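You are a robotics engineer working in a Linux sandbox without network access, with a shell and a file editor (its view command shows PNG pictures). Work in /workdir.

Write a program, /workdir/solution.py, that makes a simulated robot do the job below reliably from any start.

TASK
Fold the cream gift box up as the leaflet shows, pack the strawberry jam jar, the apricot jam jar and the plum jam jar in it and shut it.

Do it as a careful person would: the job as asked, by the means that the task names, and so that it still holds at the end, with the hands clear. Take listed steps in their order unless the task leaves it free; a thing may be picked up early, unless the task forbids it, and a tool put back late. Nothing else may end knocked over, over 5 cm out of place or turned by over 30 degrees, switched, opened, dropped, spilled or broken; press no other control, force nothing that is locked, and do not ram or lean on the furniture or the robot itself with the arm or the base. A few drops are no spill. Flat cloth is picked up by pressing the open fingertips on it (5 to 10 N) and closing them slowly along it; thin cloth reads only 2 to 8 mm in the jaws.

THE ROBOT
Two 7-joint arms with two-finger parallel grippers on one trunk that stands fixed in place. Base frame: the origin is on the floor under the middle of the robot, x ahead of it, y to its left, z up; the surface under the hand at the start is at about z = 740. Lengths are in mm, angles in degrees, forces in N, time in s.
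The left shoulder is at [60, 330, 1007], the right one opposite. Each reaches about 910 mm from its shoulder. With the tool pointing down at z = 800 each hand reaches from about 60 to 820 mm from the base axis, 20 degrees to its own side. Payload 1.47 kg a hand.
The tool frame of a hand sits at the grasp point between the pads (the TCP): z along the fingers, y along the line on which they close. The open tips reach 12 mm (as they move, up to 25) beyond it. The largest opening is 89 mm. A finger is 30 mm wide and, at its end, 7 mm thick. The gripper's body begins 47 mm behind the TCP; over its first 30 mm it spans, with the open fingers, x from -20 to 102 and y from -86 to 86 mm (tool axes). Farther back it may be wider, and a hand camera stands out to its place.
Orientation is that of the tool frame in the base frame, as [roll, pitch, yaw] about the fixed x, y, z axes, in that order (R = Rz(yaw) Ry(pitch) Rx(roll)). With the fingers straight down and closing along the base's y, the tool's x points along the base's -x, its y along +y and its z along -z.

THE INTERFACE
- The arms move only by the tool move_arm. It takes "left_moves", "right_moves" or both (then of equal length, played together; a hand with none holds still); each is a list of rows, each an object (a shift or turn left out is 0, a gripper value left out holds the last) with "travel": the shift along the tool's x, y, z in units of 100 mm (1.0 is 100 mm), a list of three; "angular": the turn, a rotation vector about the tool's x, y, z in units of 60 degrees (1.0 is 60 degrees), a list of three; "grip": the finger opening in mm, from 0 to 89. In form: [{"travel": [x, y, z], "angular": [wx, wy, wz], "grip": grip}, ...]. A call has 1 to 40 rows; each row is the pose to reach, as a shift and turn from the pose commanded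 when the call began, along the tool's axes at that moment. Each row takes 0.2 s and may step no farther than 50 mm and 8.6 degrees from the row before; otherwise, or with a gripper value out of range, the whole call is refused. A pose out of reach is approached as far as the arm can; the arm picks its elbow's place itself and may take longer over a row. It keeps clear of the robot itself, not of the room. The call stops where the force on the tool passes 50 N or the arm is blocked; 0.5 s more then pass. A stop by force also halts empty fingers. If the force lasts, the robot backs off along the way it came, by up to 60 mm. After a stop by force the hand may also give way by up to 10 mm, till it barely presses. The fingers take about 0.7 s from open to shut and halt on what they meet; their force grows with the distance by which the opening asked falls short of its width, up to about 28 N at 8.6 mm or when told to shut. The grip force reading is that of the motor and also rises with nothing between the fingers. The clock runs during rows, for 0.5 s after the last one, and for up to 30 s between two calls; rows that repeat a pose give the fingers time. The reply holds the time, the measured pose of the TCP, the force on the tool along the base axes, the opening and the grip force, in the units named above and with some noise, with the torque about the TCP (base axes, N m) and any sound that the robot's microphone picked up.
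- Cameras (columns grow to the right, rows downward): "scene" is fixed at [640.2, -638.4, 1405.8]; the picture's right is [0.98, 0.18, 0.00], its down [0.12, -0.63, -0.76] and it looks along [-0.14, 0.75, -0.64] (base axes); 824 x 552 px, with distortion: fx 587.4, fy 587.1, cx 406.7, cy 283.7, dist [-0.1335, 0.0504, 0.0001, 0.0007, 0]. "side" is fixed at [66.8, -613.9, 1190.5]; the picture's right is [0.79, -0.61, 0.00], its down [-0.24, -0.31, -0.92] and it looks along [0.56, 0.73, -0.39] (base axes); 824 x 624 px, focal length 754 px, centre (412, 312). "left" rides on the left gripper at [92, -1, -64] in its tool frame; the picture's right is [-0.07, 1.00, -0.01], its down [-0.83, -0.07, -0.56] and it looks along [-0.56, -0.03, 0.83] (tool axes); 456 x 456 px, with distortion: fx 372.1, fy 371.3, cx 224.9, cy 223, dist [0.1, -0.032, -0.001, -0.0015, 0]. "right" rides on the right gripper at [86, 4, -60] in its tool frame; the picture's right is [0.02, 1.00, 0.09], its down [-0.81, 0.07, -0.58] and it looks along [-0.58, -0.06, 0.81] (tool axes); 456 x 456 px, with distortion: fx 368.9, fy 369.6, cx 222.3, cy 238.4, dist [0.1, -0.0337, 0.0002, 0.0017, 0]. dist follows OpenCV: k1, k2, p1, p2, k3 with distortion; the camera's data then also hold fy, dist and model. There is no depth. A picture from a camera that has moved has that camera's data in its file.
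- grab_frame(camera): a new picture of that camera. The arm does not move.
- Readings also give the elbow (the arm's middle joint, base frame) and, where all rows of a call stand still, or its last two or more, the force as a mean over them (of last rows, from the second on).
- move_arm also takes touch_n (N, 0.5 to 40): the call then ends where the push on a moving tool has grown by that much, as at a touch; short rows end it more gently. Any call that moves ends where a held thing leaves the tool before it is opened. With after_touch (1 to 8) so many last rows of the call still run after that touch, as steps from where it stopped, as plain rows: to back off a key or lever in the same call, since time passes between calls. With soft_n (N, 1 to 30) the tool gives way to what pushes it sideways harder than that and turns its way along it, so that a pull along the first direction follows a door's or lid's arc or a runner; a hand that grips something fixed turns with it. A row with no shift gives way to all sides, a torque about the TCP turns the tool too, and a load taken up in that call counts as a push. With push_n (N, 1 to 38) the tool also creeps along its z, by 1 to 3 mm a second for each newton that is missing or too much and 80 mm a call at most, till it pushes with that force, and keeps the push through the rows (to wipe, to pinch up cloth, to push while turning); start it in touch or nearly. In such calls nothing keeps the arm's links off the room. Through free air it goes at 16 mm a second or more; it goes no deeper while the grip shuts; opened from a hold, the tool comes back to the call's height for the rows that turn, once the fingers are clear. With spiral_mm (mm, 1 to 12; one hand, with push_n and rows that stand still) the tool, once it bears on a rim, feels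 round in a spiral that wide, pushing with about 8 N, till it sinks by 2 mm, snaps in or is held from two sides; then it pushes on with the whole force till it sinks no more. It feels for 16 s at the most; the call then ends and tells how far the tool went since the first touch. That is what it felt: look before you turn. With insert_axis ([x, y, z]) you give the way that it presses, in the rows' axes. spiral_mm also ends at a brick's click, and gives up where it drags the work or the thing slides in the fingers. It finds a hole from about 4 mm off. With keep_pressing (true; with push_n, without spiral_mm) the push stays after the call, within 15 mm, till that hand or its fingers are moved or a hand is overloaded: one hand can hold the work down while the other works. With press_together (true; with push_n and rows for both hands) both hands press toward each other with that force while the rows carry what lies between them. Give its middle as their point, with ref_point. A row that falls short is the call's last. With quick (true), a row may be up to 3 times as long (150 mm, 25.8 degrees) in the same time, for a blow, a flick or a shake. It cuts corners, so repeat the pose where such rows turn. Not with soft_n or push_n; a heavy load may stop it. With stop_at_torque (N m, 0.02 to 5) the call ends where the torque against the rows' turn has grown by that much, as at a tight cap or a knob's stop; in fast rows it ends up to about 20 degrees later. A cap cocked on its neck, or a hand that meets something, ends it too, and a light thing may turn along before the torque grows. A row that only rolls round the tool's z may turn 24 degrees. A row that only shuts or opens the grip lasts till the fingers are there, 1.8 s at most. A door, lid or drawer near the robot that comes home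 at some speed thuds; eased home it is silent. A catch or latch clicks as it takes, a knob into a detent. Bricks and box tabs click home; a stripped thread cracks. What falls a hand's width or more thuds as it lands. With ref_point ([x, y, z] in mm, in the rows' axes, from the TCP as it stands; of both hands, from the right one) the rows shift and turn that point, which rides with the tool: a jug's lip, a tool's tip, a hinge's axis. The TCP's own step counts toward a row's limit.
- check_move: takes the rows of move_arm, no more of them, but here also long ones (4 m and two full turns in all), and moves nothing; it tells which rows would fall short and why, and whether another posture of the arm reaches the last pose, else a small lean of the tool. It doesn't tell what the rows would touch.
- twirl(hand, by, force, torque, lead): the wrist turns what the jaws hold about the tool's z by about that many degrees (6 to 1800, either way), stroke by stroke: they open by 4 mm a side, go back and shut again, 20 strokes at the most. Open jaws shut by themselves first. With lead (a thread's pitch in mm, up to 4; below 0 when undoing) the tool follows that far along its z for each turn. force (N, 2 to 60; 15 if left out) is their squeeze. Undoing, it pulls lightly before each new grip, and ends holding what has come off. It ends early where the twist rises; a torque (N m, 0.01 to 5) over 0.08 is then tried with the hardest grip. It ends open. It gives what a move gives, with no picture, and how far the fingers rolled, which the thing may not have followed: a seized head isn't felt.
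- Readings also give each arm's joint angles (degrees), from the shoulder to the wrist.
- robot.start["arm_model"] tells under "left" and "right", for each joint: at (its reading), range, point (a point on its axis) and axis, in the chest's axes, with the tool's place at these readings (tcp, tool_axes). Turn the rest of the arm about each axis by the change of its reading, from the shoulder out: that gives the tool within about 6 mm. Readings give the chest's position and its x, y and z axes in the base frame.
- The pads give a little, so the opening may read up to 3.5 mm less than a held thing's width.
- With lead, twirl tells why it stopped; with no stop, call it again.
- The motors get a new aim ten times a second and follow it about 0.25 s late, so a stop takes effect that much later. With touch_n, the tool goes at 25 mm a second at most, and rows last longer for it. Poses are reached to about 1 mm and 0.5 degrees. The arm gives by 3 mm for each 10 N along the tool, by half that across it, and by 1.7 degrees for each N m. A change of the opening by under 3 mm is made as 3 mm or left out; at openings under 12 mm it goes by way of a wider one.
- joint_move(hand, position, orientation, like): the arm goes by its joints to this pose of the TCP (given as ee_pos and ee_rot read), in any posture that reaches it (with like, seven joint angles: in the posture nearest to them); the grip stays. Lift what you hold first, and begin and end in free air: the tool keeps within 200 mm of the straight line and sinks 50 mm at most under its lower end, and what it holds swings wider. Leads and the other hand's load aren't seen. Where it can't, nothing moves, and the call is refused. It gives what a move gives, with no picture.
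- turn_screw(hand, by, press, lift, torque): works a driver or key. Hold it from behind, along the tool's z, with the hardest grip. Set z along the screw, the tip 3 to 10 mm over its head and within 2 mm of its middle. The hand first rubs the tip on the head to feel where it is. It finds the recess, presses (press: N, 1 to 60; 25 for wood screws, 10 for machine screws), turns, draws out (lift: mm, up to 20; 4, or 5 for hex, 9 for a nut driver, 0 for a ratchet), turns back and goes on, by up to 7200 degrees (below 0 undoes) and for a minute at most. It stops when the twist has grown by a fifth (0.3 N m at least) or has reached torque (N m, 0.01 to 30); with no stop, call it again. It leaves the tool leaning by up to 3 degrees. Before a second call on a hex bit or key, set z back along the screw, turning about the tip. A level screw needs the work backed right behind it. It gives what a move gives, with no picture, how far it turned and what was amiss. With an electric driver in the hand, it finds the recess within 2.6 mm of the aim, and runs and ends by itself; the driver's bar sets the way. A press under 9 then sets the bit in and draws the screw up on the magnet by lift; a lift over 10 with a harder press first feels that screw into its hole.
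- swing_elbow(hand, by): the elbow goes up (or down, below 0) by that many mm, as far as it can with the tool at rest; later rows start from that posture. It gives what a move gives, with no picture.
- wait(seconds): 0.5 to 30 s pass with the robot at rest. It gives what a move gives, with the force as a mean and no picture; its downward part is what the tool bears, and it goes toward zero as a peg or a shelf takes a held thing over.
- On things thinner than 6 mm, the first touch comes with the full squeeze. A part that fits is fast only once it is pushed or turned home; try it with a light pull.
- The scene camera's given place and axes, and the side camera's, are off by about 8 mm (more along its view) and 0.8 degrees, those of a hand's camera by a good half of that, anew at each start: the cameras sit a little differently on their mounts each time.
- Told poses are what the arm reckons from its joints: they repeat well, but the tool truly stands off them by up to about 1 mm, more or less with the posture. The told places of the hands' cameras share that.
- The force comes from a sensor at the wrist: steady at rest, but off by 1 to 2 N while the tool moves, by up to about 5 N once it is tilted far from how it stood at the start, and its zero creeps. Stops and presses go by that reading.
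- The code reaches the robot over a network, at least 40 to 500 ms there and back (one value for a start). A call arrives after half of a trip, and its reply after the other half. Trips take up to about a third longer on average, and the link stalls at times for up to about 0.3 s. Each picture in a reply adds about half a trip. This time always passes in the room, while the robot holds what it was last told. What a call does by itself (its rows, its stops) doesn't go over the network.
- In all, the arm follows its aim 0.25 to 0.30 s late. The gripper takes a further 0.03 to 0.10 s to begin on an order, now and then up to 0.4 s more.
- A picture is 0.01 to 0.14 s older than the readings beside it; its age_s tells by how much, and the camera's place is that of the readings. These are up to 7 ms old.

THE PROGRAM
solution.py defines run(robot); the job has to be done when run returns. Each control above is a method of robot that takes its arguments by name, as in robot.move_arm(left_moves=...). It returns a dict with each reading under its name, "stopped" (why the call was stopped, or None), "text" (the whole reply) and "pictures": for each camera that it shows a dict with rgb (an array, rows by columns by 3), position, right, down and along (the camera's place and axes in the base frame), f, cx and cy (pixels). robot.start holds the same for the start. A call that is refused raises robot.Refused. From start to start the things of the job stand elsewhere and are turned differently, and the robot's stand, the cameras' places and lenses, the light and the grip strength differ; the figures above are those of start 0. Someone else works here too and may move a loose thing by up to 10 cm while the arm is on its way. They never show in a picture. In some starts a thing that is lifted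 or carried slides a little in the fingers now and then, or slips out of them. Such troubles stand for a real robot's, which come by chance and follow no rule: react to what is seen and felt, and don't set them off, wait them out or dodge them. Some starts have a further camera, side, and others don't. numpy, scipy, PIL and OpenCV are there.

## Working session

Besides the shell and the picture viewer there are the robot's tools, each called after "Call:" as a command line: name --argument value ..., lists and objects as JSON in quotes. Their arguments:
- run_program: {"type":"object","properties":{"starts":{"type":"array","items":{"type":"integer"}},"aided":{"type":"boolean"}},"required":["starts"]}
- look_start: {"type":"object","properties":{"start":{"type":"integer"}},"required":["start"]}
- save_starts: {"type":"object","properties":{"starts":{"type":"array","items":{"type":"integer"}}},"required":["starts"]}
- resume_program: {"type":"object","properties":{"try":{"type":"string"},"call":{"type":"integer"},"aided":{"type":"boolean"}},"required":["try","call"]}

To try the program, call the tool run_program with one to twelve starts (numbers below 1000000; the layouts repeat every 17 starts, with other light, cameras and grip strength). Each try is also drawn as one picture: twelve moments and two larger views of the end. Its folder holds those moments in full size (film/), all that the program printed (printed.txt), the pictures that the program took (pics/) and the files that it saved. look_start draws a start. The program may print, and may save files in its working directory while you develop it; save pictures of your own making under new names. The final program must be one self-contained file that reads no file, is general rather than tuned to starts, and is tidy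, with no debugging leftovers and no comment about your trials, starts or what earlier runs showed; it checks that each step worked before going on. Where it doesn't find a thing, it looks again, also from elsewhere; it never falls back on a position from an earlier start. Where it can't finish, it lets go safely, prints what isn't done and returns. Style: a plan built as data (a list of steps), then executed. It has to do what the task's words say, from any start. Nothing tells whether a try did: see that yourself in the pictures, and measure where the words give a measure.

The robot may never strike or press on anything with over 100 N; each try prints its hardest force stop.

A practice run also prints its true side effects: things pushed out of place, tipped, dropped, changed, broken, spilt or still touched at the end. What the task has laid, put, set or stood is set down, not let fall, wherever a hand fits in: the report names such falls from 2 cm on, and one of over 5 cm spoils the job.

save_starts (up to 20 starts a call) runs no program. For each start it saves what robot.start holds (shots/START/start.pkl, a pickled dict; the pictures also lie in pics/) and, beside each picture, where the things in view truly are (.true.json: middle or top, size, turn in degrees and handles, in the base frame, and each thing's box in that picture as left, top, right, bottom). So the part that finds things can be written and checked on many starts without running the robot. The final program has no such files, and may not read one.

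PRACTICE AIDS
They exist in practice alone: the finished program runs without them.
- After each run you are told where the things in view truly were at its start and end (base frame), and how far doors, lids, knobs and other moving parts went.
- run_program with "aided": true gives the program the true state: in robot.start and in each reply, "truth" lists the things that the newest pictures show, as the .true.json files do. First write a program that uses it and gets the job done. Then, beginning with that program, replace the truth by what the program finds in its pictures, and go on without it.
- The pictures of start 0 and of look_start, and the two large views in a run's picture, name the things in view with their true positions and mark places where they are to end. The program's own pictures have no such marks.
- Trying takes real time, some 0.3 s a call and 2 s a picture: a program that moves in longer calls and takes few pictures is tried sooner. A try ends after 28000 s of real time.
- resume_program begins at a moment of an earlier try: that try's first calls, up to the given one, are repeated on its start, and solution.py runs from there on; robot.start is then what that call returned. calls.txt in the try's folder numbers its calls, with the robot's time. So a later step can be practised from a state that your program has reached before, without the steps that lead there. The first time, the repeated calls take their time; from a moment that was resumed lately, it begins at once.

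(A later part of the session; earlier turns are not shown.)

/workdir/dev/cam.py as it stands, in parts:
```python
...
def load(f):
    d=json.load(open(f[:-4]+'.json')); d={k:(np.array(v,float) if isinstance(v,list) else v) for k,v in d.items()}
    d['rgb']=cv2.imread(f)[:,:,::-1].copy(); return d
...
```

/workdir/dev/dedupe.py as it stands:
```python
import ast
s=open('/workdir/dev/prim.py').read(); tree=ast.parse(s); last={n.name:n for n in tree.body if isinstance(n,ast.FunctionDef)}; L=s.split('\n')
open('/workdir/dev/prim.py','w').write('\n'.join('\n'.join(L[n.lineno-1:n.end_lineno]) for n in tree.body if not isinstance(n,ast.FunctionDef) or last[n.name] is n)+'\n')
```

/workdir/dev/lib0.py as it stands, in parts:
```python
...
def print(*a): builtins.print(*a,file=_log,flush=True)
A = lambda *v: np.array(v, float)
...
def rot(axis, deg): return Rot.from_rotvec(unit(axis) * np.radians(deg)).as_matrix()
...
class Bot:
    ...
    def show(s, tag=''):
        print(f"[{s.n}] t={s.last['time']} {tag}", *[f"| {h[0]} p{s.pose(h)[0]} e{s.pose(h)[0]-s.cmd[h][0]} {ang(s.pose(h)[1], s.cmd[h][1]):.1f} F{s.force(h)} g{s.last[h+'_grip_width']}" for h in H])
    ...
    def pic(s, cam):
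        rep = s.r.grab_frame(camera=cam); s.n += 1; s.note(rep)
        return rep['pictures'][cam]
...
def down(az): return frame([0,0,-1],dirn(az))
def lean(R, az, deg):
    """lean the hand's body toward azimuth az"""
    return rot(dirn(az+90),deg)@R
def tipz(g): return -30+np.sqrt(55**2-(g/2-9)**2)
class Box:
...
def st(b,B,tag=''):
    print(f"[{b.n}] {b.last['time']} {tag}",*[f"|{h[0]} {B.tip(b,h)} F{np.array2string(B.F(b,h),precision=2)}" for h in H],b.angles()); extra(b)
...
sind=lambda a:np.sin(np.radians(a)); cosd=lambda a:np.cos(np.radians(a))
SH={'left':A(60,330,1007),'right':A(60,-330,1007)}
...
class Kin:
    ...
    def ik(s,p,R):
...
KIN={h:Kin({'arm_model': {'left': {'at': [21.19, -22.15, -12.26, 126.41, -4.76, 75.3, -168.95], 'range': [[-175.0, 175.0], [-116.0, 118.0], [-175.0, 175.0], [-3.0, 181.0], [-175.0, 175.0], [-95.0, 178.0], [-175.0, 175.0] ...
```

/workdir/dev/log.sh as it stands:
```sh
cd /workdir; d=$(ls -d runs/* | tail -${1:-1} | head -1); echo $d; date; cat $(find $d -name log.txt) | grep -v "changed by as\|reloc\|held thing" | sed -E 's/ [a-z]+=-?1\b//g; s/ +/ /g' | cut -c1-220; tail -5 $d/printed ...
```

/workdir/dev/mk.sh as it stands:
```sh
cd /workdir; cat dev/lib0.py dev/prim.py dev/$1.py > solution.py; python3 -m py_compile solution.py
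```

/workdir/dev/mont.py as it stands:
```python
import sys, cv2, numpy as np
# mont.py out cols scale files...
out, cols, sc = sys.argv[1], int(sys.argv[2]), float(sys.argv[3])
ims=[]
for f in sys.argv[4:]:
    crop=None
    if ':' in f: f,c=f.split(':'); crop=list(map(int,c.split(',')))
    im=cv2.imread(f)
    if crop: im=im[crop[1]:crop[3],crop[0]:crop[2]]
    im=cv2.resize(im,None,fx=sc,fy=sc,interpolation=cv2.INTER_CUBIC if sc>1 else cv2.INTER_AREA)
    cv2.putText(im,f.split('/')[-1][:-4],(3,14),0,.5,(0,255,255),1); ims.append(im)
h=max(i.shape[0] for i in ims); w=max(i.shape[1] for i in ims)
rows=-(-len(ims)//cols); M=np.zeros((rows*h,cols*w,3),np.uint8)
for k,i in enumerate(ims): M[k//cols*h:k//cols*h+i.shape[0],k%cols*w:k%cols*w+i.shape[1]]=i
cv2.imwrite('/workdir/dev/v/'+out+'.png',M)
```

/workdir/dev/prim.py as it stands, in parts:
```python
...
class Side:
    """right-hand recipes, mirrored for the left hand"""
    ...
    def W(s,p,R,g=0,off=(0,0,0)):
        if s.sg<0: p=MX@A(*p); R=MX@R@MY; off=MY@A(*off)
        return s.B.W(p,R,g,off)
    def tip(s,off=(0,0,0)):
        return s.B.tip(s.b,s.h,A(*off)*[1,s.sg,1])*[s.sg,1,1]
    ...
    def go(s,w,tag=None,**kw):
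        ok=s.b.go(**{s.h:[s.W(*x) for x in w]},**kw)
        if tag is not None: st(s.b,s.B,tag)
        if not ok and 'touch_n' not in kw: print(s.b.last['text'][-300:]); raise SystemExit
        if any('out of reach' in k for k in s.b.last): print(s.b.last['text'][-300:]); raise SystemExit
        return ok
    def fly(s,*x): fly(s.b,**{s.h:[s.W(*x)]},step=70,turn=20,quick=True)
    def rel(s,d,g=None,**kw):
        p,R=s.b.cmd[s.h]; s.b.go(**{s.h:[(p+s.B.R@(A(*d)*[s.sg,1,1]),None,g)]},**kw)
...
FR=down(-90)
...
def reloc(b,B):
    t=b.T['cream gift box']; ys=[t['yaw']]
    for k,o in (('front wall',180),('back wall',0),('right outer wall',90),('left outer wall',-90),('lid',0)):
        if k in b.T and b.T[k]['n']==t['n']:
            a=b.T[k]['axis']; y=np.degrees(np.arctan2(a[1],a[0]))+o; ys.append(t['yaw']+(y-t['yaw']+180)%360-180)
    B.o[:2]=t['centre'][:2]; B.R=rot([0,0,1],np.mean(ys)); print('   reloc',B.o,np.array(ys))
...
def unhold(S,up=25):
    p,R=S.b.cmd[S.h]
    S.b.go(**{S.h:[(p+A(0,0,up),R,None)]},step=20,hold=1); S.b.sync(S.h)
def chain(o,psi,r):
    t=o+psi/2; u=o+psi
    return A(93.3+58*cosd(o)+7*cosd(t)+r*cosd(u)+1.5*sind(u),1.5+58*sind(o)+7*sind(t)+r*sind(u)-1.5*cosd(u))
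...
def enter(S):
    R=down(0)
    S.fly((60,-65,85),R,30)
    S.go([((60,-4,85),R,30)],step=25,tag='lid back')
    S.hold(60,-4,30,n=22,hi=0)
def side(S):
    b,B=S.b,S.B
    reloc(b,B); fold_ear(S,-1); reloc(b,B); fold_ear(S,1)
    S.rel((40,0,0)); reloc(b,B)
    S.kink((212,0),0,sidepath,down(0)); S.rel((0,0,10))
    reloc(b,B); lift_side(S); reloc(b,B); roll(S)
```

```bash
cd /workdir; grep -io "[^,]*\(click\|sound\|heard\)[^,]*" runs/034_start0/states.txt runs/034_start0/calls.txt | head; tail -1 runs/034_start0/states.txt | python3 -c "
import sys
d=eval(sys.stdin.read()); print([k for k in d])"
cat >> dev/prim.py <<'E'
def roll(S):
    g=56; Y=-4
    P=lambda x,z,g=g:((x,Y,z),down(np.interp(x,[90,200],[-90,-115])),g,(0,g/2+5,0))
    AR=lambda a,r=102:P(93.3+r*cosd(a),1.5+r*sind(a),np.interp(a,[45,85],[16,g]))
    S.fly(*P(205,120,16))
    S.go([P(205,68,16)]+[AR(a) for a in range(42,93,10)]+[P(*chain(87,30,45))],step=20,tag='up')
    S.go([P(*chain(85,a,45)) for a in (45,60,75,90)],step=7,tag='over')
    I=lambda xi,z,xo:(((xi+xo)/2,Y,z),FR,xo-xi)
    if not S.go([I(51,61,104),I(52,53,102),I(53,46,100),I(57,33,98),I(60,25,98),I(63,17,98)],step=4,hold=1,tag='in',touch_n=15): raise SystemExit
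    S.go([I(67,16,97),I(71,16.5,96),I(75,17,95.5),I(79,17.5,95),I(83,18,95),((89.8,Y,18),FR,0)],step=1,hold=4,tag='squeeze'); print(S.b.last[S.h+'_grip_width'],S.b.last[S.h+'_grasp_force'])
    S.go([((89.8,Y,18),FR,24)]*3+[((89.8,Y,80),FR,24)],hold=1,tag='done')
def seat(S):
    S.go([((88,-4,75),FR,0)],hold=2)
    S.go([((86,-4,66),FR,0)])
    S.go([((86,-4,55),FR,0)],step=1.5,touch_n=3,tag='touch'); print(S.b.last['text'][-400:])
    for i in range(3): S.rel((0,0,-3),step=1,hold=1); st(S.b,S.B,'seat'); print([l for l in S.b.last['text'].split('\n') if 'ound' in l or 'lick' in l])
    S.go([((86,-4,85),FR,0)],hold=2,tag='seated')
E
python3 dev/dedupe.py
cat > dev/e6.py <<'E'
def run(robot):
    b = Bot(robot); B=Box((449,-71.3,740),-92.3); R=Side(b,B,1); L=Side(b,B,-1)
    reloc(b,B); seat(L)
    L.rel((0,-65,0)); reloc(b,B); enter(L)
    unhold(R,90); R.rel((130,-20,0)); side(R); seat(R)
    R.rel((100,-40,0)); unhold(L,90); L.rel((130,-20,0)); st(b,B,'end'); b.pic('scene'); b.pic('side')
E
dev/mk.sh e6
```

```text
['stopped', 'time', 'left_ee_pos', 'left_ee_rot', 'left_force', 'left_ft_torque', 'left_grip_width', 'left_grasp_force', 'left_joint angles', 'left_elbow', 'right_ee_pos', 'right_ee_rot', 'right_force', 'right_still pressing with', 'right_ft_torque', 'right_grip_width', 'right_grasp_force', 'right_joint angles', 'right_elbow', "left joints allow a turn about the tool's z of", 'chest position', 'chest axes', 'truth']
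```

Call:
resume_program --try "runs/034_start0" --call 105 --aided true

```text
start 0: the program ran to its end; ended at 263 s after 9 calls; force stops 0; side effects: jam box is still touched; jam box lid is still touched; picture: runs/035_start0/film.png
truly, at the start (base frame, mm): cream gift box middle [449.0, -71.0, 742.0], turned -92.0 degrees; strawberry jam jar middle [682.0, 112.0, 760.0], turned -90.0 degrees; cream gift box inside top [453.0, -71.0, 743.0], turned -92.0 degrees; apricot jam jar middle [536.0, 233.0, 760.0], turned -123.0 degrees; plum jam jar middle [613.0, 230.0, 760.0], turned 74.0 degrees; cream gift box right outer wall middle [444.0, -194.0, 742.0], turned to -0.0 degrees (shut 90.0, open 0.0); cream gift box right wall top middle [443.0, -226.0, 742.0], turned to 0.0 degrees (shut 90.0, open 0.0); cream gift box right front ear middle [360.0, -183.0, 742.0], turned to -0.0 degrees (shut 90.0, open 0.0); cream gift box right back ear middle [528.0, -189.0, 742.0], turned to 0.0 degrees (shut 90.0, open 0.0); cream gift box front wall middle [364.0, -68.0, 742.0], turned to 0.0 degrees (shut 90.0, open 0.0); cream gift box back wall middle [534.0, -75.0, 742.0], turned to -0.0 degrees (shut 90.0, open 0.0); cream gift box right inner wall middle [441.0, -258.0, 742.0], turned to 0.0 degrees (shut 90.0, open 0.0); cream gift box right lid wing middle [615.0, -181.0, 742.0], turned to 0.0 degrees (shut 90.0, open 0.0); cream gift box lid middle [618.0, -78.0, 742.0], turned to -0.0 degrees (shut 90.0, open 0.0); cream gift box left outer wall middle [454.0, 51.0, 742.0], turned to -0.0 degrees (shut 90.0, open 0.0); cream gift box left front ear middle [369.0, 47.0, 742.0], turned to -0.0 degrees (shut 90.0, open 0.0)
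truly, at the end (base frame, mm): cream gift box middle [451.0, -72.0, 742.0], turned -92.0 degrees; strawberry jam jar middle [682.0, 112.0, 760.0], turned -90.0 degrees; cream gift box inside top [455.0, -72.0, 743.0], turned -92.0 degrees; apricot jam jar middle [536.0, 233.0, 760.0], turned -123.0 degrees; plum jam jar middle [613.0, 230.0, 760.0], turned 74.0 degrees; cream gift box right outer wall middle [447.0, -194.0, 742.0], turned to 0.0 degrees (shut 90.0, open 0.0); cream gift box front wall middle [394.0, -69.0, 770.0], turned to 88.2 degrees (shut 90.0, open 0.0); cream gift box right front ear middle [373.0, -177.0, 769.0], turned to -42.9 degrees (shut 90.0, open 0.0); cream gift box left wall top middle [455.0, 19.0, 800.0], turned to 85.0 degrees (shut 90.0, open 0.0); cream gift box back wall middle [510.0, -74.0, 771.0], turned to 86.0 degrees (shut 90.0, open 0.0); cream gift box left front ear middle [422.0, 20.0, 770.0], turned to 89.5 degrees (shut 90.0, open 0.0); cream gift box right back ear middle [523.0, -182.0, 768.0], turned to -43.8 degrees (shut 90.0, open 0.0); cream gift box right wall top middle [445.0, -226.0, 742.0], turned to 1.2 degrees (shut 90.0, open 0.0); cream gift box left inner wall middle [455.0, 15.0, 772.0], turned to 94.3 degrees (shut 90.0, open 0.0); cream gift box left outer wall middle [455.0, 22.0, 771.0], turned to 89.5 degrees (shut 90.0, open 0.0); cream gift box right lid wing middle [514.0, -177.0, 855.0], turned to -1.3 degrees (shut 90.0, open 0.0)
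truly, parts that move: cream gift box right outer wall turns from 90 (shut) to 0 (open) degrees: -0 at the start, -0 to -0 on the way, 0 at the end; cream gift box right wall top turns from 90 (shut) to 0 (open) degrees: 0 at the start, 0 to 1.3 on the way, 1.2 at the end; cream gift box right front ear turns from 90 (shut) to 0 (open) degrees: -0 at the start, -42.9 to -0 on the way, -42.9 at the end; cream gift box right back ear turns from 90 (shut) to 0 (open) degrees: 0 at the start, -43.8 to 0 on the way, -43.8 at the end; cream gift box front wall turns from 90 (shut) to 0 (open) degrees: 0 at the start, 0 to 88.2 on the way, 88.2 at the end; cream gift box back wall turns from 90 (shut) to 0 (open) degrees: -0 at the start, -0 to 86 on the way, 86 at the end; cream gift box right inner wall turns from 90 (shut) to 0 (open) degrees: 0 at the start, 0 to 0 on the way, 0 at the end; cream gift box right lid wing turns from 90 (shut) to 0 (open) degrees: 0 at the start, -1.3 to 0 on the way, -1.3 at the end
```

```bash
cd /workdir; dev/log.sh | grep -v "behind\|ear rel\| free \| back \| up "
```

```text
runs/035_start0
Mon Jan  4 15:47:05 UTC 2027
[3] 251.8 touch |l [-85.6 -3.9 62.2] F[-0. 0.1 0.4] |r [59.8 -4.5 2.8] F[ 1.46 -4.15 23.5 ] bw=85 fw=88 lfe=90 liw=99 low=90 lwt=81 rbe=-44 rfe=-43 @451,-72,742/-92/0
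 !! heard click, click
15.0]
right_elbow: [163.0, -260.0, 1276.9]
left joints allow a turn about the tool's z of: [70.0, -360.0]
chest position: [-0.3, 0.0, 1007.0]
chest axes: [[1.0, 0.0, 0.0004], [0.0, 1.0, -0.0001], [-0.0004, 0.0001, 1.0]]
heard: click, click
[4] 253.5 seat |l [-85.1 -3.5 61.8] F[-0.35 -1.41 5.1 ] |r [59.8 -4.7 2.8] F[ 1.16 -4.06 23.1 ] bw=85 fw=88 lfe=90 liw=99 low=90 lwt=81 rbe=-44 rfe=-43 @451,-72,742/-92/0
[]
[5] 255.1 seat |l [-84.8 -3.7 61.4] F[-1.29 -2.95 10.6 ] |r [59.8 -4.7 2.8] F[ 1.25 -3.95 23.1 ] bw=85 fw=88 lfe=90 liw=99 low=90 lwt=81 rbe=-44 rfe=-43 @451,-72,742/-92/0
[]
[6] 256.8 seat |l [-84.3 -3.5 60.7] F[-2.63 -4.31 14. ] |r [59.8 -4.7 2.8] F[ 0.95 -3.77 22.9 ] bw=86 fw=88 lfe=90 liw=95 low=90 lwt=85 rbe=-44 rfe=-43 @451,-72,742/-92/0
[]
[7] 258.3 seated |l [-86.5 -4. 85.2] F[ 0.06 -0.33 0.28] |r [59.8 -4.7 2.9] F[ 0.92 -3.77 21.68] bw=86 fw=88 lfe=90 liw=94 low=90 lwt=85 rbe=-44 rfe=-43 @451,-72,742/-92/0
FAILED 15.367624951817763 ght_grasp_force: 2.1
right_joint angles: [38.7, 14.5, -10.9, 137.4, 6.1, 27.8, 114.9]
right_elbow: [162.1, -260.9, 1277.9]
left joints allow a turn about the tool's z of: [160.0, -190.0]
chest position: [-0.4, 0.0, 1007.2]
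chest axes: [[1.0, 0.0, 0.0004], [0.0, 1.0, -0.0001], [-0.0004, 0.0001, 1.0]]
114 263.2 s move_arm
```

```bash
cd /workdir; tail -1 runs/035_start0/states.txt | python3 -c "
import sys
d=eval(sys.stdin.read()); d.pop('truth'); print(d)"
```

```text
{'stopped': None, 'time': 263.2, 'left_ee_pos': [387.1, 5.8, 849.6], 'left_ee_rot': [179.9, 0.3, -66.6], 'left_force': [-0.3, -0.1, 0.1], 'left_ft_torque': [0.0, -0.04, 0.0], 'left_grip_width': 14.3, 'left_grasp_force': 0.1, 'left_joint angles': [22.3, 8.8, 22.7, 128.0, -4.9, 44.4, -18.2], 'left_elbow': [138.2, 276.0, 1289.0], 'left hand out of reach, approached as far as the arm can': 'row 7 (row 7: the arm would meet the other arm; short by 1.0 mm and 10.0 degrees)', 'right_ee_pos': [443.6, -131.6, 767.5], 'right_ee_rot': [-179.5, 0.4, -92.2], 'right_force': [-3.7, -0.7, 21.2], 'right_still pressing with': 22, 'right_ft_torque': [-0.13, 0.04, -0.01], 'right_grip_width': 31.2, 'right_grasp_force': 2.1, 'right_joint angles': [38.7, 14.5, -10.9, 137.4, 6.1, 27.8, 114.9], 'right_elbow': [162.1, -260.9, 1277.9], "left joints allow a turn about the tool's z of": [160.0, -190.0], 'chest position': [-0.4, 0.0, 1007.2], 'chest axes': [[1.0, 0.0, 0.0004], [0.0, 1.0, -0.0001], [-0.0004, 0.0001, 1.0]]}
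```

```bash
cd /workdir; cat >> dev/prim.py <<'E'
def seat(S):
    S.go([((88,-4,75),FR,0)],hold=2)
    S.go([((86,-4,66),FR,0),((86,-4,55),FR,0)],step=2,hold=1,tag='seat')
    S.go([((86,-4,75),FR,0)],tag='seated')
def pinch_side(S):
    S.go([((89.8,-8,75),FR,26)]*3+[((89.8,-8,24),FR,26)])
    S.go([((89.8,-8,24),FR,0)]); S.rel((0,0,-3),step=1,hold=1); st(S.b,S.B,'pinched')
E
python3 dev/dedupe.py
cat > dev/e6.py <<'E'
def run(robot):
    b = Bot(robot); B=Box((449,-71.3,740),-92.3); R=Side(b,B,1); L=Side(b,B,-1)
    reloc(b,B); pinch_side(L)
    unhold(R,90); R.rel((130,-20,0)); side(R); seat(R)
    R.rel((100,-40,20)); L.rel((0,0,2),30,hold=3); L.rel((0,0,70)); L.rel((100,-20,0)); st(b,B,'end'); b.pic('scene'); b.pic('side')
E
dev/mk.sh e6
```

```text
(no output)
```

Call:
resume_program --try "runs/035_start0" --call 112 --aided true

```text
start 0: the program ran to its end; ended at 348 s after 40 calls; force stops 0; side effects: none; picture: runs/036_start0/film.png
truly, at the start (base frame, mm): cream gift box middle [449.0, -71.0, 742.0], turned -92.0 degrees; strawberry jam jar middle [682.0, 112.0, 760.0], turned -90.0 degrees; cream gift box inside top [453.0, -71.0, 743.0], turned -92.0 degrees; apricot jam jar middle [536.0, 233.0, 760.0], turned -123.0 degrees; plum jam jar middle [613.0, 230.0, 760.0], turned 74.0 degrees; cream gift box right outer wall middle [444.0, -194.0, 742.0], turned to -0.0 degrees (shut 90.0, open 0.0); cream gift box right wall top middle [443.0, -226.0, 742.0], turned to 0.0 degrees (shut 90.0, open 0.0); cream gift box right front ear middle [360.0, -183.0, 742.0], turned to -0.0 degrees (shut 90.0, open 0.0); cream gift box right back ear middle [528.0, -189.0, 742.0], turned to 0.0 degrees (shut 90.0, open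 0.0); cream gift box front wall middle [364.0, -68.0, 742.0], turned to 0.0 degrees (shut 90.0, open 0.0); cream gift box back wall middle [534.0, -75.0, 742.0], turned to -0.0 degrees (shut 90.0, open 0.0); cream gift box right inner wall middle [441.0, -258.0, 742.0], turned to 0.0 degrees (shut 90.0, open 0.0); cream gift box right lid wing middle [615.0, -181.0, 742.0], turned to 0.0 degrees (shut 90.0, open 0.0); cream gift box lid middle [618.0, -78.0, 742.0], turned to -0.0 degrees (shut 90.0, open 0.0); cream gift box left outer wall middle [454.0, 51.0, 742.0], turned to -0.0 degrees (shut 90.0, open 0.0); cream gift box left front ear middle [369.0, 47.0, 742.0], turned to -0.0 degrees (shut 90.0, open 0.0)
truly, at the end (base frame, mm): cream gift box middle [452.0, -74.0, 742.0], turned -92.0 degrees; strawberry jam jar middle [682.0, 112.0, 760.0], turned -90.0 degrees; cream gift box inside top [456.0, -74.0, 743.0], turned -92.0 degrees; apricot jam jar middle [536.0, 233.0, 760.0], turned -123.0 degrees; plum jam jar middle [613.0, 230.0, 760.0], turned 74.0 degrees; cream gift box left wall top middle [455.0, 16.0, 800.0], turned to 85.5 degrees (shut 90.0, open 0.0); cream gift box right wall top middle [449.0, -164.0, 800.0], turned to 88.6 degrees (shut 90.0, open 0.0); cream gift box left lid wing middle [515.0, 27.0, 855.0], turned to 0.0 degrees (shut 90.0, open 0.0); cream gift box right lid wing middle [508.0, -179.0, 855.0], turned to -1.5 degrees (shut 90.0, open 0.0); cream gift box left outer wall middle [456.0, 20.0, 771.0], turned to 89.5 degrees (shut 90.0, open 0.0); cream gift box left front ear middle [423.0, 17.0, 770.0], turned to 89.5 degrees (shut 90.0, open 0.0); cream gift box right outer wall middle [449.0, -167.0, 771.0],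 turned to 89.5 degrees (shut 90.0, open 0.0); cream gift box left inner wall middle [455.0, 13.0, 772.0], turned to 93.7 degrees (shut 90.0, open 0.0); mixer handle middle [375.0, -390.0, 756.0], turned 42.0 degrees; cream gift box front wall middle [395.0, -72.0, 770.0], turned to 89.1 degrees (shut 90.0, open 0.0); cream gift box lid middle [512.0, -76.0, 855.0], turned to -1.1 degrees (shut 90.0, open 0.0)
truly, parts that move: cream gift box right outer wall turns from 90 (shut) to 0 (open) degrees: -0 at the start, -0 to 90.4 on the way, 89.5 at the end; cream gift box right wall top turns from 90 (shut) to 0 (open) degrees: 0 at the start, 0 to 99 on the way, 88.6 at the end; cream gift box right front ear turns from 90 (shut) to 0 (open) degrees: -0 at the start, -42.9 to 161.8 on the way, 89.5 at the end; cream gift box right back ear turns from 90 (shut) to 0 (open) degrees: 0 at the start, -43.8 to 155.8 on the way, 89.5 at the end; cream gift box front wall turns from 90 (shut) to 0 (open) degrees: 0 at the start, 0 to 89.1 on the way, 89.1 at the end; cream gift box back wall turns from 90 (shut) to 0 (open) degrees: -0 at the start, -0 to 89 on the way, 89 at the end; cream gift box right inner wall turns from 90 (shut) to 0 (open) degrees: 0 at the start, 0 to 109.7 on the way, 90.7 at the end; cream gift box right lid wing turns from 90 (shut) to 0 (open) degrees: 0 at the start, -1.5 to 0 on the way, -1.5 at the end
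```

```bash
cd /workdir; dev/log.sh | grep -v "behind\|ear rel\| free \| back \| up "
```

```text
runs/036_start0
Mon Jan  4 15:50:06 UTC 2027
[3] 263.6 pinched |l [-90.4 -7.8 23.6] F[-4.67 -3.48 9.3 ] |r [59.6 -4.6 2.9] F[ 0.92 -3.07 20.8 ] bw=86 fw=88 lfe=90 liw=95 low=90 lwt=86 rbe=-44 rfe=-43 @451,-72,742/-92/0
[8] 275.6 ear top |l [-90.6 -7.7 22.9] F[-0.94 -1.54 5.8 ] |r [ 58.7 -29.2 17.6] F[0.57 0.72 0.6 ] bw=88 fw=88 lfe=90 liw=95 low=90 lwt=86 rbe=-44 rfe=162 @452,-74,742/-92/0
[12] 286.2 ear top |l [-90.7 -7.5 22.7] F[-1.13 -1.75 6.1 ] |r [58.7 27.7 17.5] F[ 0.52 -0.48 -0.3 ] bw=88 lfe=90 liw=95 low=90 lwt=86 rbe=156 rfe=84 rlw=-2 @453,-74,742/-92/0
[18] 297.7 pre |l [-92.3 -7.7 22.5] F[-3.27 -0.83 1.5 ] |r [226.9 0.1 0.3] F[ 3.7 -0.06 0.4 ] bw=88 fw=88 lfe=90 liw=95 low=90 lwt=86 @452,-72,742/-92/0
[19] 299.0 pre |l [-93.1 -7.6 22.5] F[-4.47 -0.77 2. ] |r [226. 0.1 0.2] F[ 5.31 -0.19 0.7 ] bw=88 fw=88 lfe=90 liw=95 low=90 lwt=86 @452,-71,742/-92/0
[20] 302.1 kinked |l [-93.1 -7.6 22.5] F[-3.11 0.18 0.3 ] |r [204.2 0.2 51.9] F[ 3.51 -0.16 1.7 ] bw=88 fw=88 lfe=90 liw=95 low=90 lwt=86 rbe=81 riw=16 row=6 rwt=30 @452,-71,742/-92/0
[24] 310.6 lifted |l [-90.3 -8.2 22.4] F[-0.88 -0.43 0.5 ] |r [ 66.3 -1.7 111.5] F[0.9 0.13 0.1 ] fw=88 lfe=90 liw=94 low=90 lwt=86 rfe=89 riw=8 rlw=-2 row=88 rwt=20 @452,-74,742/-92/0
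[28] 322.7 over |l [-90.1 -8. 22.4] F[0.3 0.11 0.1 ] |r [82.6 -3.4 69.8] F[-0.39 -0.32 2.3 ] lfe=90 liw=94 low=90 lwt=86 rbe=90 rfe=90 riw=15 rlw=-2 row=90 rwt=66 @452,-74,742/-92/0
[29] 327.3 in |l [-89.6 -8.1 22.5] F[ 2.5 -0. 0.1] |r [80.5 -4.2 16.6] F[-2.29 -0.39 0.1 ] fw=88 lfe=90 liw=94 low=90 lwt=86 rbe=90 rfe=90 riw=53 row=90 rwt=99 @452,-74,742/-92/0
[30] 332.5 squeeze |l [-90.4 -8. 22.4] F[ 0.87 -0.36 0.31] |r [90.1 -3.8 17. ] F[-0.6 -0.39 0.31] lfe=90 liw=94 low=90 lwt=86 rbe=90 rfe=90 riw=110 rlw=-2 row=90 rwt=70 @452,-74,742/-92/0
9.1 16.5
[31] 334.7 done |l [-90.2 -8. 22.4] F[ 0.1 -0.1 0. ] |r [90. -3.7 79.6] F[-0.08 -0.4 0.2 ] lfe=90 liw=94 low=90 lwt=86 rbe=90 rfe=90 riw=101 rlw=-2 row=90 rwt=78 @452,-74,742/-92/0
[33] 339.4 seat |l [-90.6 -7.8 22.4] F[-0.35 1.19 0. ] |r [84.9 -3.4 60.7] F[ 1.5 -5.15 15.4 ] lfe=90 liw=94 low=90 lwt=86 rbe=90 rfe=90 riw=92 rlw=-2 row=90 rwt=89 @453,-73,742/-92/0
 !! heard click, click
[34] 340.6 seated |l [-90.1 -8.3 22.5] F[ 0.21 -0.19 0.4 ] |r [86.2 -3.4 74.8] F[-0.09 -0.2 0. ] lfe=90 liw=94 low=90 lwt=86 rbe=90 rfe=90 riw=91 rlw=-2 row=90 rwt=89 @452,-74,742/-92/0
[38] 346.4 end |l [-190.9 -28.5 93.8] F[ 0.21 -0.29 0. ] |r [186. -43.9 94.6] F[ 0.11 -0.2 0. ] lfe=90 liw=94 low=90 lwt=86 rbe=90 rfe=90 riw=91 rlw=-2 row=90 rwt=89 @452,-74,742/-92/0
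152 347.2 s grab_frame
```

```bash
cd /workdir; p=runs/036_start0/pics; python3 dev/mont.py a 2 1.4 $(ls $p/*side.png):280,168,736,624 $(ls $p/*scene.png):200,96,656,552; python3 -c "
import json,glob
seen=set()
for f in sorted(glob.glob('shots/0/pics/*.true.json')+glob.glob('shots/3/pics/*.true.json')+glob.glob('shots/5/pics/*.true.json')):
  d=json.load(open(f)); L=d if isinstance(d,list) else d['things']
  for t in L:
    if ('tuck' in t['name'] or t['name'].endswith('lid') or t['name']=='cream gift box') and (f[:8],t['name']) not in seen: seen.add((f[:8],t['name'])); print(f[:8],json.dumps(t)[:400])
"
```

```text
shots/0/ {"name": "cream gift box", "centre": [449.0, -71.0, 742.0], "size": [186.0, 113.0, 3.0], "yaw": -92.0, "tilt": 0, "foot_top_z": [740.0, 743.0]}
shots/0/ {"name": "cream gift box lid", "centre": [618.0, -78.0, 742.0], "moves": "turns", "axis": [-0.04, -1.0, 0.0], "pivot": [563.0, -76.0, 742.0], "now": -0.0, "shut_open": [90.0, 0.0], "box": [-12, 237, 22, 302]}
shots/3/ {"name": "cream gift box", "centre": [428.0, -1.0, 748.0], "size": [186.0, 113.0, 3.0], "yaw": -84.0, "tilt": 0, "foot_top_z": [747.0, 750.0]}
shots/3/ {"name": "cream gift box lid", "centre": [597.0, 15.0, 748.0], "moves": "turns", "axis": [0.1, -1.0, 0.0], "pivot": [542.0, 10.0, 748.0], "now": -0.0, "shut_open": [90.0, 0.0]}
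shots/5/ {"name": "cream gift box", "centre": [412.0, 33.0, 745.0], "size": [186.0, 113.0, 3.0], "yaw": -90.0, "tilt": 0, "foot_top_z": [743.0, 746.0], "box": [-16, 46, 17, 137]}
shots/5/ {"name": "cream gift box lid", "centre": [582.0, 32.0, 745.0], "moves": "turns", "axis": [-0.01, -1.0, 0.0], "pivot": [527.0, 32.0, 745.0], "now": -0.0, "shut_open": [90.0, 0.0], "box": [-12, 172, 45, 237]}
```

View /workdir/dev/v/a.png

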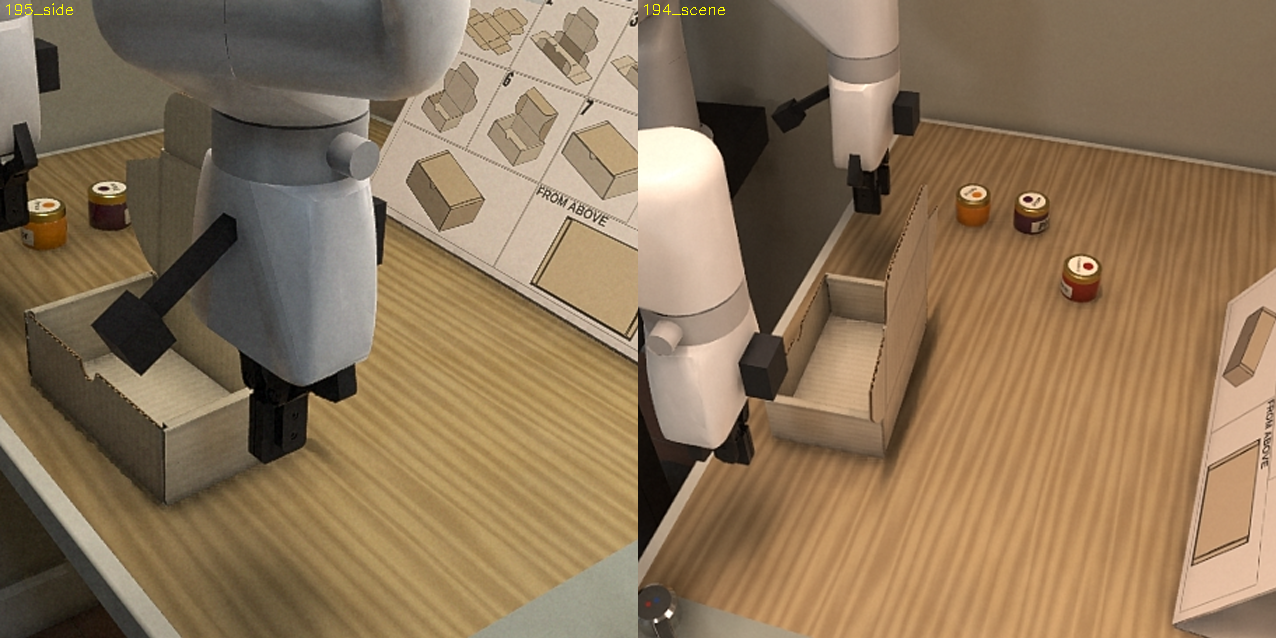

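```bash
cd /workdir; cat > /tmp/k.py <<'E'
import os; os.chdir('/tmp')
exec(open('/workdir/dev/lib0.py').read()); exec(open('/workdir/dev/prim.py').read())
print=builtins.print
import json,glob
for o,yaw in (((452,-74,740),-92),((520,0,740),-90)):
  B=Box(o,yaw); print(o)
  for sg in (1,-1):
    S=Side(None,B,sg)
    T={'jarFR20':((33,-16,30),lean(FR,-90,20)),'jarFR20b':((-33,-16,30),lean(FR,-90,20)),'wing0':((120,80,120),lean(down(0),0,55)),'wing0e':((50,56,120),lean(down(0),0,55)),'wing180':((120,80,120),lean(down(180),0,55)),
    'flap0':((20,56,190),lean(down(0),0,40)),'flap0e':((20,36,175),rot([1,0,0],75)@lean(down(0),0,40)),'flap180':((20,56,190),lean(down(180),0,40)),'flap180e':((20,36,175),rot([1,0,0],75)@lean(down(180),0,40)),
    'lid0':((0,55,225),down(0)),'lid180':((0,55,225),down(180)),'lid0m':((0,-15,115),lean(down(0),90,12)),'lid0e':((0,-30,75),lean(down(0),-90,22))}
    for k,v in T.items():
        p,R,g=S.W(*v); q,e=KIN[S.h].ik(p,R); print('  ',S.h,k,np.round(q),round(e,1))
for s in range(17):
    J={}
    for f in glob.glob(f'/workdir/shots/{s}/pics/*.true.json')+glob.glob(f'/workdir/shots/{s+17}/pics/*.true.json'):
        d=json.load(open(f)); L=d if isinstance(d,list) else d['things']
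        for t in L:
            if t['name'].endswith('jar'): J[(f.split('/')[3],t['name'][0])]=t['centre'][:2]
    print(s,[(k[0]+k[1],int(v[0]),int(v[1]),int(np.hypot(v[0]-60,v[1]-330))) for k,v in sorted(J.items())])
E
python3 /tmp/k.py
```

```text
(452, -74, 740)
   right jarFR20 [  30.    6.    0.  147.  -49.   14. -101.] 0.0
   right jarFR20b [ 39.  12.   0. 139. -44.  19. -99.] 0.0
   right wing0 [ -8.  16.   0. 124.  62.  67.  44.] 0.0
   right wing0e [  2.  12.   0. 130.  69.  61.  45.] 0.0
   right wing180 [  -8.   16.    0.  124.   62.   67. -136.] 0.0
   right flap0 [ 12.   1.   0. 126.  51.  54.  73.] 0.0
   right flap0e [ 22.  -9.   0. 160. 158.  51. -70.] 0.0
   right flap180 [  12.    1.    0.  126.   51.   54. -107.] 0.0
   right flap180e [ 22.  -9.   0. 160. 158.  51. 110.] 0.0
   right lid0 [ 30.   8.   0. 104.  -0.  68. 122.] 0.0
   right lid180 [ 30.   8.   0. 104.  -0.  68. -58.] 0.0
   right lid0m [ 31.  12.   0. 116.   7.  62. 119.] 0.0
   right lid0e [ 38.  -0.   0. 147. -41.  22. 166.] 0.0
   left jarFR20 [  47.   20.    0.  127.  -38.   23. -101.] 0.0
   left jarFR20b [  53.   27.    0.  116.  -34.   29. -101.] 0.0
   left wing0 [ 12.  20.   0. 119.  72.  58.  50.] 0.0
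   left wing0e [ 22.  20.   0. 120.  78.  52.  51.] 0.0
   left wing180 [  12.   20.    0.  119.   72.   58. -130.] 0.0
   left flap0 [ 30.  12.   0. 114.  52.  46.  83.] 0.0
   left flap0e [ 41.  31.   0. 145.  -2. -75. 100.] 0.0
   left flap180 [ 30.  12.   0. 114.  52.  46. -97.] 0.0
   left flap180e [ 41.  31.   0. 145.  -2. -75. -80.] 0.0
   left lid0 [ 42.  26.   0.  78.   0.  76. 130.] 0.0
   left lid180 [ 42.  26.   0.  78.   0.  76. -50.] 0.0
   left lid0m [ 43.  28.   0.  93.   9.  69. 128.] 0.0
   left lid0e [ 52.  16.   0. 124. -35.  30. 170.] 0.0
(520, 0, 740)
   right jarFR20 [  35.   20.    0.  128.  -37.   19. -111.] 0.0
   right jarFR20b [  42.   26.    0.  118.  -33.   24. -109.] 0.0
   right wing0 [  2.  28.   0. 107.  65.  65.  51.] 0.0
   right wing0e [ 11.  25.   0. 111.  71.  59.  52.] 0.0
   right wing180 [   2.   28.    0.  107.   65.   65. -129.] 0.0
   right flap0 [ 18.  17.   0. 106.  49.  54.  79.] 0.0
   right flap0e [ 28.   7.   0. 141. 162.  48. -71.] 0.0
   right flap180 [  18.   17.    0.  106.   49.   54. -101.] 0.0
   right flap180e [ 28.   7.   0. 141. 162.  48. 109.] 0.0
   right lid0 [ 33.  28.   0.  75.  -0.  77. 123.] 0.0
   right lid180 [ 33.  28.   0.  75.  -0.  77. -57.] 0.0
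   right lid0m [ 34.  29.   0.  90.   7.  70. 121.] 0.0
   right lid0e [ 40.  15.   0. 127. -35.  25. 160.] 0.0
   left jarFR20 [  35.   20.    0.  128.  -37.   19. -111.] 0.0
   left jarFR20b [  42.   26.    0.  118.  -33.   24. -109.] 0.0
   left wing0 [  2.  28.   0. 107.  65.  65.  51.] 0.0
   left wing0e [ 11.  25.   0. 111.  71.  59.  52.] 0.0
   left wing180 [   2.   28.    0.  107.   65.   65. -129.] 0.0
   left flap0 [ 18.  17.   0. 106.  49.  54.  79.] 0.0
   left flap0e [ 27.   7.   0. 141. 162.  48. -71.] 0.0
   left flap180 [  18.   17.    0.  106.   49.   54. -101.] 0.0
   left flap180e [ 27.   7.   0. 141. 162.  48. 109.] 0.0
   left lid0 [ 33.  28.   0.  75.   0.  77. 123.] 0.0
   left lid180 [ 33.  28.   0.  75.   0.  77. -57.] 0.0
   left lid0m [ 34.  29.   0.  90.   7.  70. 121.] 0.0
   left lid0e [ 40.  15.   0. 127. -35.  25. 160.] 0.0
0 [('0a', 536, 233, 485), ('0p', 613, 230, 561), ('0s', 682, 112, 659), ('17a', 536, 233, 485), ('17p', 613, 230, 561), ('17s', 682, 112, 659)]
1 [('1a', 505, 171, 472), ('1p', 455, 208, 413), ('1s', 620, 97, 606), ('18a', 505, 171, 472), ('18p', 455, 208, 413), ('18s', 620, 97, 606)]
2 [('19a', 625, 189, 582), ('19p', 490, 185, 453), ('19s', 673, 277, 615), ('2a', 625, 189, 582), ('2p', 490, 185, 453), ('2s', 673, 277, 615)]
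3 [('20a', 556, 214, 509), ('20p', 643, 232, 591), ('20s', 484, 277, 427), ('3a', 556, 214, 509), ('3p', 643, 232, 591), ('3s', 484, 277, 427)]
4 [('21a', 309, 169, 296), ('21p', 558, 188, 517), ('21s', 594, 364, 535), ('4a', 309, 169, 296), ('4p', 558, 188, 517), ('4s', 594, 364, 535)]
5 [('22a', 534, 313, 474), ('22p', 614, 370, 555), ('22s', 427, 409, 375), ('5a', 534, 313, 474), ('5p', 614, 370, 555), ('5s', 427, 409, 375)]
6 [('23a', 428, 387, 372), ('23p', 647, 236, 594), ('23s', 633, 334, 573), ('6a', 428, 387, 372), ('6p', 647, 236, 594), ('6s', 633, 334, 573)]
7 [('24a', 462, 267, 406), ('24p', 683, 302, 623), ('24s', 521, 297, 462), ('7a', 462, 267, 406), ('7p', 683, 302, 623), ('7s', 521, 297, 462)]
8 [('25a', 494, 310, 434), ('25p', 342, 334, 282), ('25s', 641, 244, 587), ('8a', 494, 310, 434), ('8p', 342, 334, 282), ('8s', 641, 244, 587)]
9 [('26a', 552, 341, 492), ('26p', 361, 334, 301), ('26s', 441, 321, 381), ('9a', 552, 341, 492), ('9p', 361, 333, 301), ('9s', 441, 321, 381)]
10 [('10a', 723, 61, 715), ('10p', 851, 70, 832), ('10s', 760, -7, 776), ('27a', 723, 61, 715), ('27p', 851, 70, 832), ('27s', 760, -7, 776)]
11 [('11a', 447, 229, 399), ('11p', 472, 292, 413), ('11s', 569, 200, 525), ('28a', 447, 229, 399), ('28p', 472, 292, 413), ('28s', 569, 200, 525)]
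12 [('12a', 402, 418, 353), ('12p', 537, 278, 479), ('12s', 663, 321, 603), ('29a', 402, 418, 353), ('29p', 538, 278, 480), ('29s', 663, 321, 603)]
13 [('13a', 420, 300, 361), ('13p', 537, 166, 504), ('13s', 362, 363, 303), ('30a', 420, 300, 361), ('30p', 537, 166, 504), ('30s', 362, 363, 303)]
14 [('14a', 742, 116, 714), ('14p', 545, 191, 504), ('14s', 602, 316, 542), ('31a', 742, 116, 714), ('31p', 545, 191, 504), ('31s', 602, 316, 542)]
15 [('15a', 635, -74, 702), ('15p', 798, -28, 820), ('15s', 742, -80, 795), ('32a', 635, -74, 702), ('32p', 798, -28, 820), ('32s', 742, -80, 795)]
16 [('16a', 599, 285, 540), ('16p', 518, 259, 463), ('16s', 699, 169, 658), ('33a', 599, 285, 540), ('33p', 518, 259, 463), ('33s', 699, 169, 658)]
```

```bash
cd /workdir; cat >> dev/prim.py <<'E'
def pack(S,name,xy):
    b,B,h=S.b,S.B,S.h; t=b.T[name]; c=A(*t['centre'][:2],t['foot_top_z'][1]-13); D=t['size'][0]
    d=SH[h]-c; az=np.degrees(np.arctan2(d[1],d[0]))+45*(-S.sg)
    R=lean(down(az),az,20); T=lambda up,g:(c+A(0,0,up)-R[:,2]*(tipz(D)-3),R,g)
    fly(b,**{h:[T(95,D+20)]},step=70,turn=20,quick=True)
    b.go(**{h:[T(25,D+20),T(0,D+20)]},step=25); b.go(**{h:[T(0,0)]}); b.go(**{h:[T(90,0)]}); b.show('lifted')
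    z=c[2]-B.o[2]+3; R2=B.R@lean(FR,-90,20)
    U=lambda up,g,dy=0:(B.o+B.R@A(xy[0],xy[1]+dy,z+up)-R2[:,2]*(tipz(D)-3),R2,g)
    fly(b,**{h:[(B.o+B.R@A(200*S.sg,-25,z+105),R2,0),U(80,0,-15)]})
    b.go(**{h:[U(50,0),U(8,0)]},step=25); b.go(**{h:[U(-4,0)]},step=2,touch_n=2); b.show('down')
    p,R,_=U(0,0); b.go(**{h:[(None,None,D+5)]},hold=1); b.go(**{h:[U(25,D+5),U(80,D+5,-15)]},step=25); b.go(**{h:[(B.o+B.R@A(200*S.sg,-25,z+105),R2,D+5)]}); st(b,B,'packed')
def two_link(al,ph,rho):
    C=A(57.5-109.7*sind(al),59.3+109.7*cosd(al)); u=al+ph
    return C+rho*A(-sind(u),cosd(u))+1.5*A(cosd(u),sind(u))
def kink_flap(S,y0=60):
    R=down(-90-20); P=lambda y,z:((0,y,z),R,0)
    S.fly((60,-50,235),R,0)
    S.go([P(y0,230),P(y0,224)]); S.go([P(y0,212)],step=1.5,touch_n=2,tag='touch'); z=S.tip()[2]
    S.go([P(y0-14,z-3),P(y0-28,z-8)],step=5,tag='fwd')
    S.go([P(26,205),P(20,190)],step=5,tag='k1')
    S.go([P(15,171)],step=7,tag='k2')
    S.go([P(18,190),P(20,210),P(20,235)],step=15,hold=1,tag='rel')
def fold_wing(S):
    R=lean(down(0),0,55); z=128
    def P(x,y,yb=0):
        g=max(0,yb-y); return ((x,y,z),R,g,(-16,g/2,0))
    S.fly(*P(200,95))
    AR=lambda a,r,yb:P(82.5+r*cosd(a),57.5-r*sind(a),yb)
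    S.go([P(150,95),P(114,95),P(114,75),P(114,58),P(110,46),P(101,34,50),P(88,25,64),AR(100,35,66)],step=12,tag='wing 100')
    S.go([AR(120,35,65),AR(140,34,63),AR(160,33,61),P(50,52,60)],step=6,hold=2,tag='wing flat')
    S.go([AR(150,33,62),AR(120,35,66),AR(95,40,68),P(82,0,70),P(90,-2,70),P(190,-2,70)],step=15,tag='wing rel')
def unpinch(S):
    S.rel((0,0,2),26,hold=3); S.rel((0,0,60)); S.rel((120,-20,0))
def close_lid(S):
    def V(al,ph,clear=0,rho=30,a=42):
        f=two_link(al,ph,rho); k=two_link(al,0,-a)+clear*A(cosd(al),sind(al)); d=k-f
        lam=np.degrees(np.arctan2(d[1],d[0])); g=np.linalg.norm(d)
        if lam<-6: lam,g=-6,56
        return ((0,f[0],f[1]),lean(down(180),-90,lam),g,(0,-g/2,0))
    p,R,g,o=V(0,48,rho=27)
    S.fly((60,-60,240),R,g,o); S.go([((0,p[1],235),R,g,o)])
    S.go([V(0,48,rho=27),V(8,60,rho=27),V(18,72,rho=28),V(30,82)],step=10,tag='30/82')
    for al,ph,c in ((42,92,4),(52,102,0),(58,111,-1),(64,113,-1),(71,110,-1)):
        S.go([V(al,ph,c)],step=5,hold=1,tag=f'{al}/{ph}')
        if al in(58,64): S.b.pic(S.h)
    K=lambda al,lam,g:((0,*two_link(al,0,-42)),lean(down(180),-90,lam),g,(0,g/2,0))
    S.go([K(74,12,56),K(80,2,56),K(86,-5,56),K(91,-8,56)],step=4,hold=1,tag='shut'); S.b.pic(S.h)
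    S.rel((0,0,40),step=10,hold=3); st(S.b,S.B,'let go'); S.b.pic(S.h)
E
python3 dev/dedupe.py
cat > dev/e6.py <<'E'
def run(robot):
    b = Bot(robot); B=Box((449,-71.3,740),-92.3); R=Side(b,B,1); L=Side(b,B,-1)
    b.pic('scene'); reloc(b,B)
    pack(L,'strawberry jam jar',(0,25)); pack(L,'plum jam jar',(33,-17)); pack(L,'apricot jam jar',(-33,-17))
    b.pic('scene'); reloc(b,B); R.rel((0,0,100)); kink_flap(R); R.rel((200,0,0)); b.pic('scene')
    reloc(b,B); L.fly((90,-8,85),FR,26); pinch_side(L); fold_wing(R); unpinch(L)
    b.pic('scene')
E
dev/mk.sh e6
```

```text
(no output)
```

Call:
resume_program --try "runs/036_start0" --call 150 --aided true

```text
start 0: the program ran to its end; ended at 453 s after 54 calls; force stops 0; side effects: none; picture: runs/037_start0/film.png
truly, at the start (base frame, mm): cream gift box middle [449.0, -71.0, 742.0], turned -92.0 degrees; strawberry jam jar middle [682.0, 112.0, 760.0], turned -90.0 degrees; cream gift box inside top [453.0, -71.0, 743.0], turned -92.0 degrees; apricot jam jar middle [536.0, 233.0, 760.0], turned -123.0 degrees; plum jam jar middle [613.0, 230.0, 760.0], turned 74.0 degrees; cream gift box right outer wall middle [444.0, -194.0, 742.0], turned to -0.0 degrees (shut 90.0, open 0.0); cream gift box right wall top middle [443.0, -226.0, 742.0], turned to 0.0 degrees (shut 90.0, open 0.0); cream gift box right front ear middle [360.0, -183.0, 742.0], turned to -0.0 degrees (shut 90.0, open 0.0); cream gift box right back ear middle [528.0, -189.0, 742.0], turned to 0.0 degrees (shut 90.0, open 0.0); cream gift box front wall middle [364.0, -68.0, 742.0], turned to 0.0 degrees (shut 90.0, open 0.0); cream gift box back wall middle [534.0, -75.0, 742.0], turned to -0.0 degrees (shut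 90.0, open 0.0); cream gift box right inner wall middle [441.0, -258.0, 742.0], turned to 0.0 degrees (shut 90.0, open 0.0); cream gift box right lid wing middle [615.0, -181.0, 742.0], turned to 0.0 degrees (shut 90.0, open 0.0); cream gift box lid middle [618.0, -78.0, 742.0], turned to -0.0 degrees (shut 90.0, open 0.0); cream gift box left outer wall middle [454.0, 51.0, 742.0], turned to -0.0 degrees (shut 90.0, open 0.0); cream gift box left front ear middle [369.0, 47.0, 742.0], turned to -0.0 degrees (shut 90.0, open 0.0)
truly, at the end (base frame, mm): cream gift box middle [461.0, -73.0, 742.0], turned -95.0 degrees; strawberry jam jar middle [486.0, -76.0, 763.0], turned -122.0 degrees; cream gift box inside top [465.0, -73.0, 743.0], turned -95.0 degrees; apricot jam jar middle [450.0, -38.0, 763.0], turned -163.0 degrees; plum jam jar middle [650.0, 268.0, 760.0], turned 72.0 degrees; cream gift box right lid wing middle [487.0, -157.0, 855.0], turned to 91.4 degrees (shut 90.0, open 0.0); cream gift box left wall top middle [470.0, 17.0, 800.0], turned to 85.6 degrees (shut 90.0, open 0.0); cream gift box left front ear middle [438.0, 20.0, 769.0], turned to 89.5 degrees (shut 90.0, open 0.0); cream gift box right wall top middle [453.0, -163.0, 800.0], turned to 88.6 degrees (shut 90.0, open 0.0); cream gift box left outer wall middle [470.0, 20.0, 771.0], turned to 89.5 degrees (shut 90.0, open 0.0); cream gift box left lid wing middle [526.0, 25.0, 855.0], turned to 0.0 degrees (shut 90.0, open 0.0); cream gift box left inner wall middle [470.0, 13.0, 772.0], turned to 93.6 degrees (shut 90.0, open 0.0); cream gift box right back ear middle [484.0, -166.0, 770.0], turned to 89.5 degrees (shut 90.0, open 0.0); cream gift box right outer wall middle [452.0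, -166.0, 771.0], turned to 89.5 degrees (shut 90.0, open 0.0); cream gift box right inner wall middle [453.0, -159.0, 771.0], turned to 90.7 degrees (shut 90.0, open 0.0); cream gift box right front ear middle [421.0, -159.0, 769.0], turned to 89.5 degrees (shut 90.0, open 0.0)
truly, parts that move: cream gift box right outer wall turns from 90 (shut) to 0 (open) degrees: -0 at the start, -0 to 90.4 on the way, 89.5 at the end; cream gift box right wall top turns from 90 (shut) to 0 (open) degrees: 0 at the start, 0 to 99 on the way, 88.6 at the end; cream gift box right front ear turns from 90 (shut) to 0 (open) degrees: -0 at the start, -42.9 to 161.8 on the way, 89.5 at the end; cream gift box right back ear turns from 90 (shut) to 0 (open) degrees: 0 at the start, -43.8 to 155.8 on the way, 89.5 at the end; cream gift box front wall turns from 90 (shut) to 0 (open) degrees: 0 at the start, 0 to 89.5 on the way, 89.5 at the end; cream gift box back wall turns from 90 (shut) to 0 (open) degrees: -0 at the start, -0 to 90 on the way, 89.4 at the end; cream gift box right inner wall turns from 90 (shut) to 0 (open) degrees: 0 at the start, 0 to 109.7 on the way, 90.7 at the end; cream gift box right lid wing turns from 90 (shut) to 0 (open) degrees: 0 at the start, -1.5 to 172 on the way, 91.4 at the end
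```

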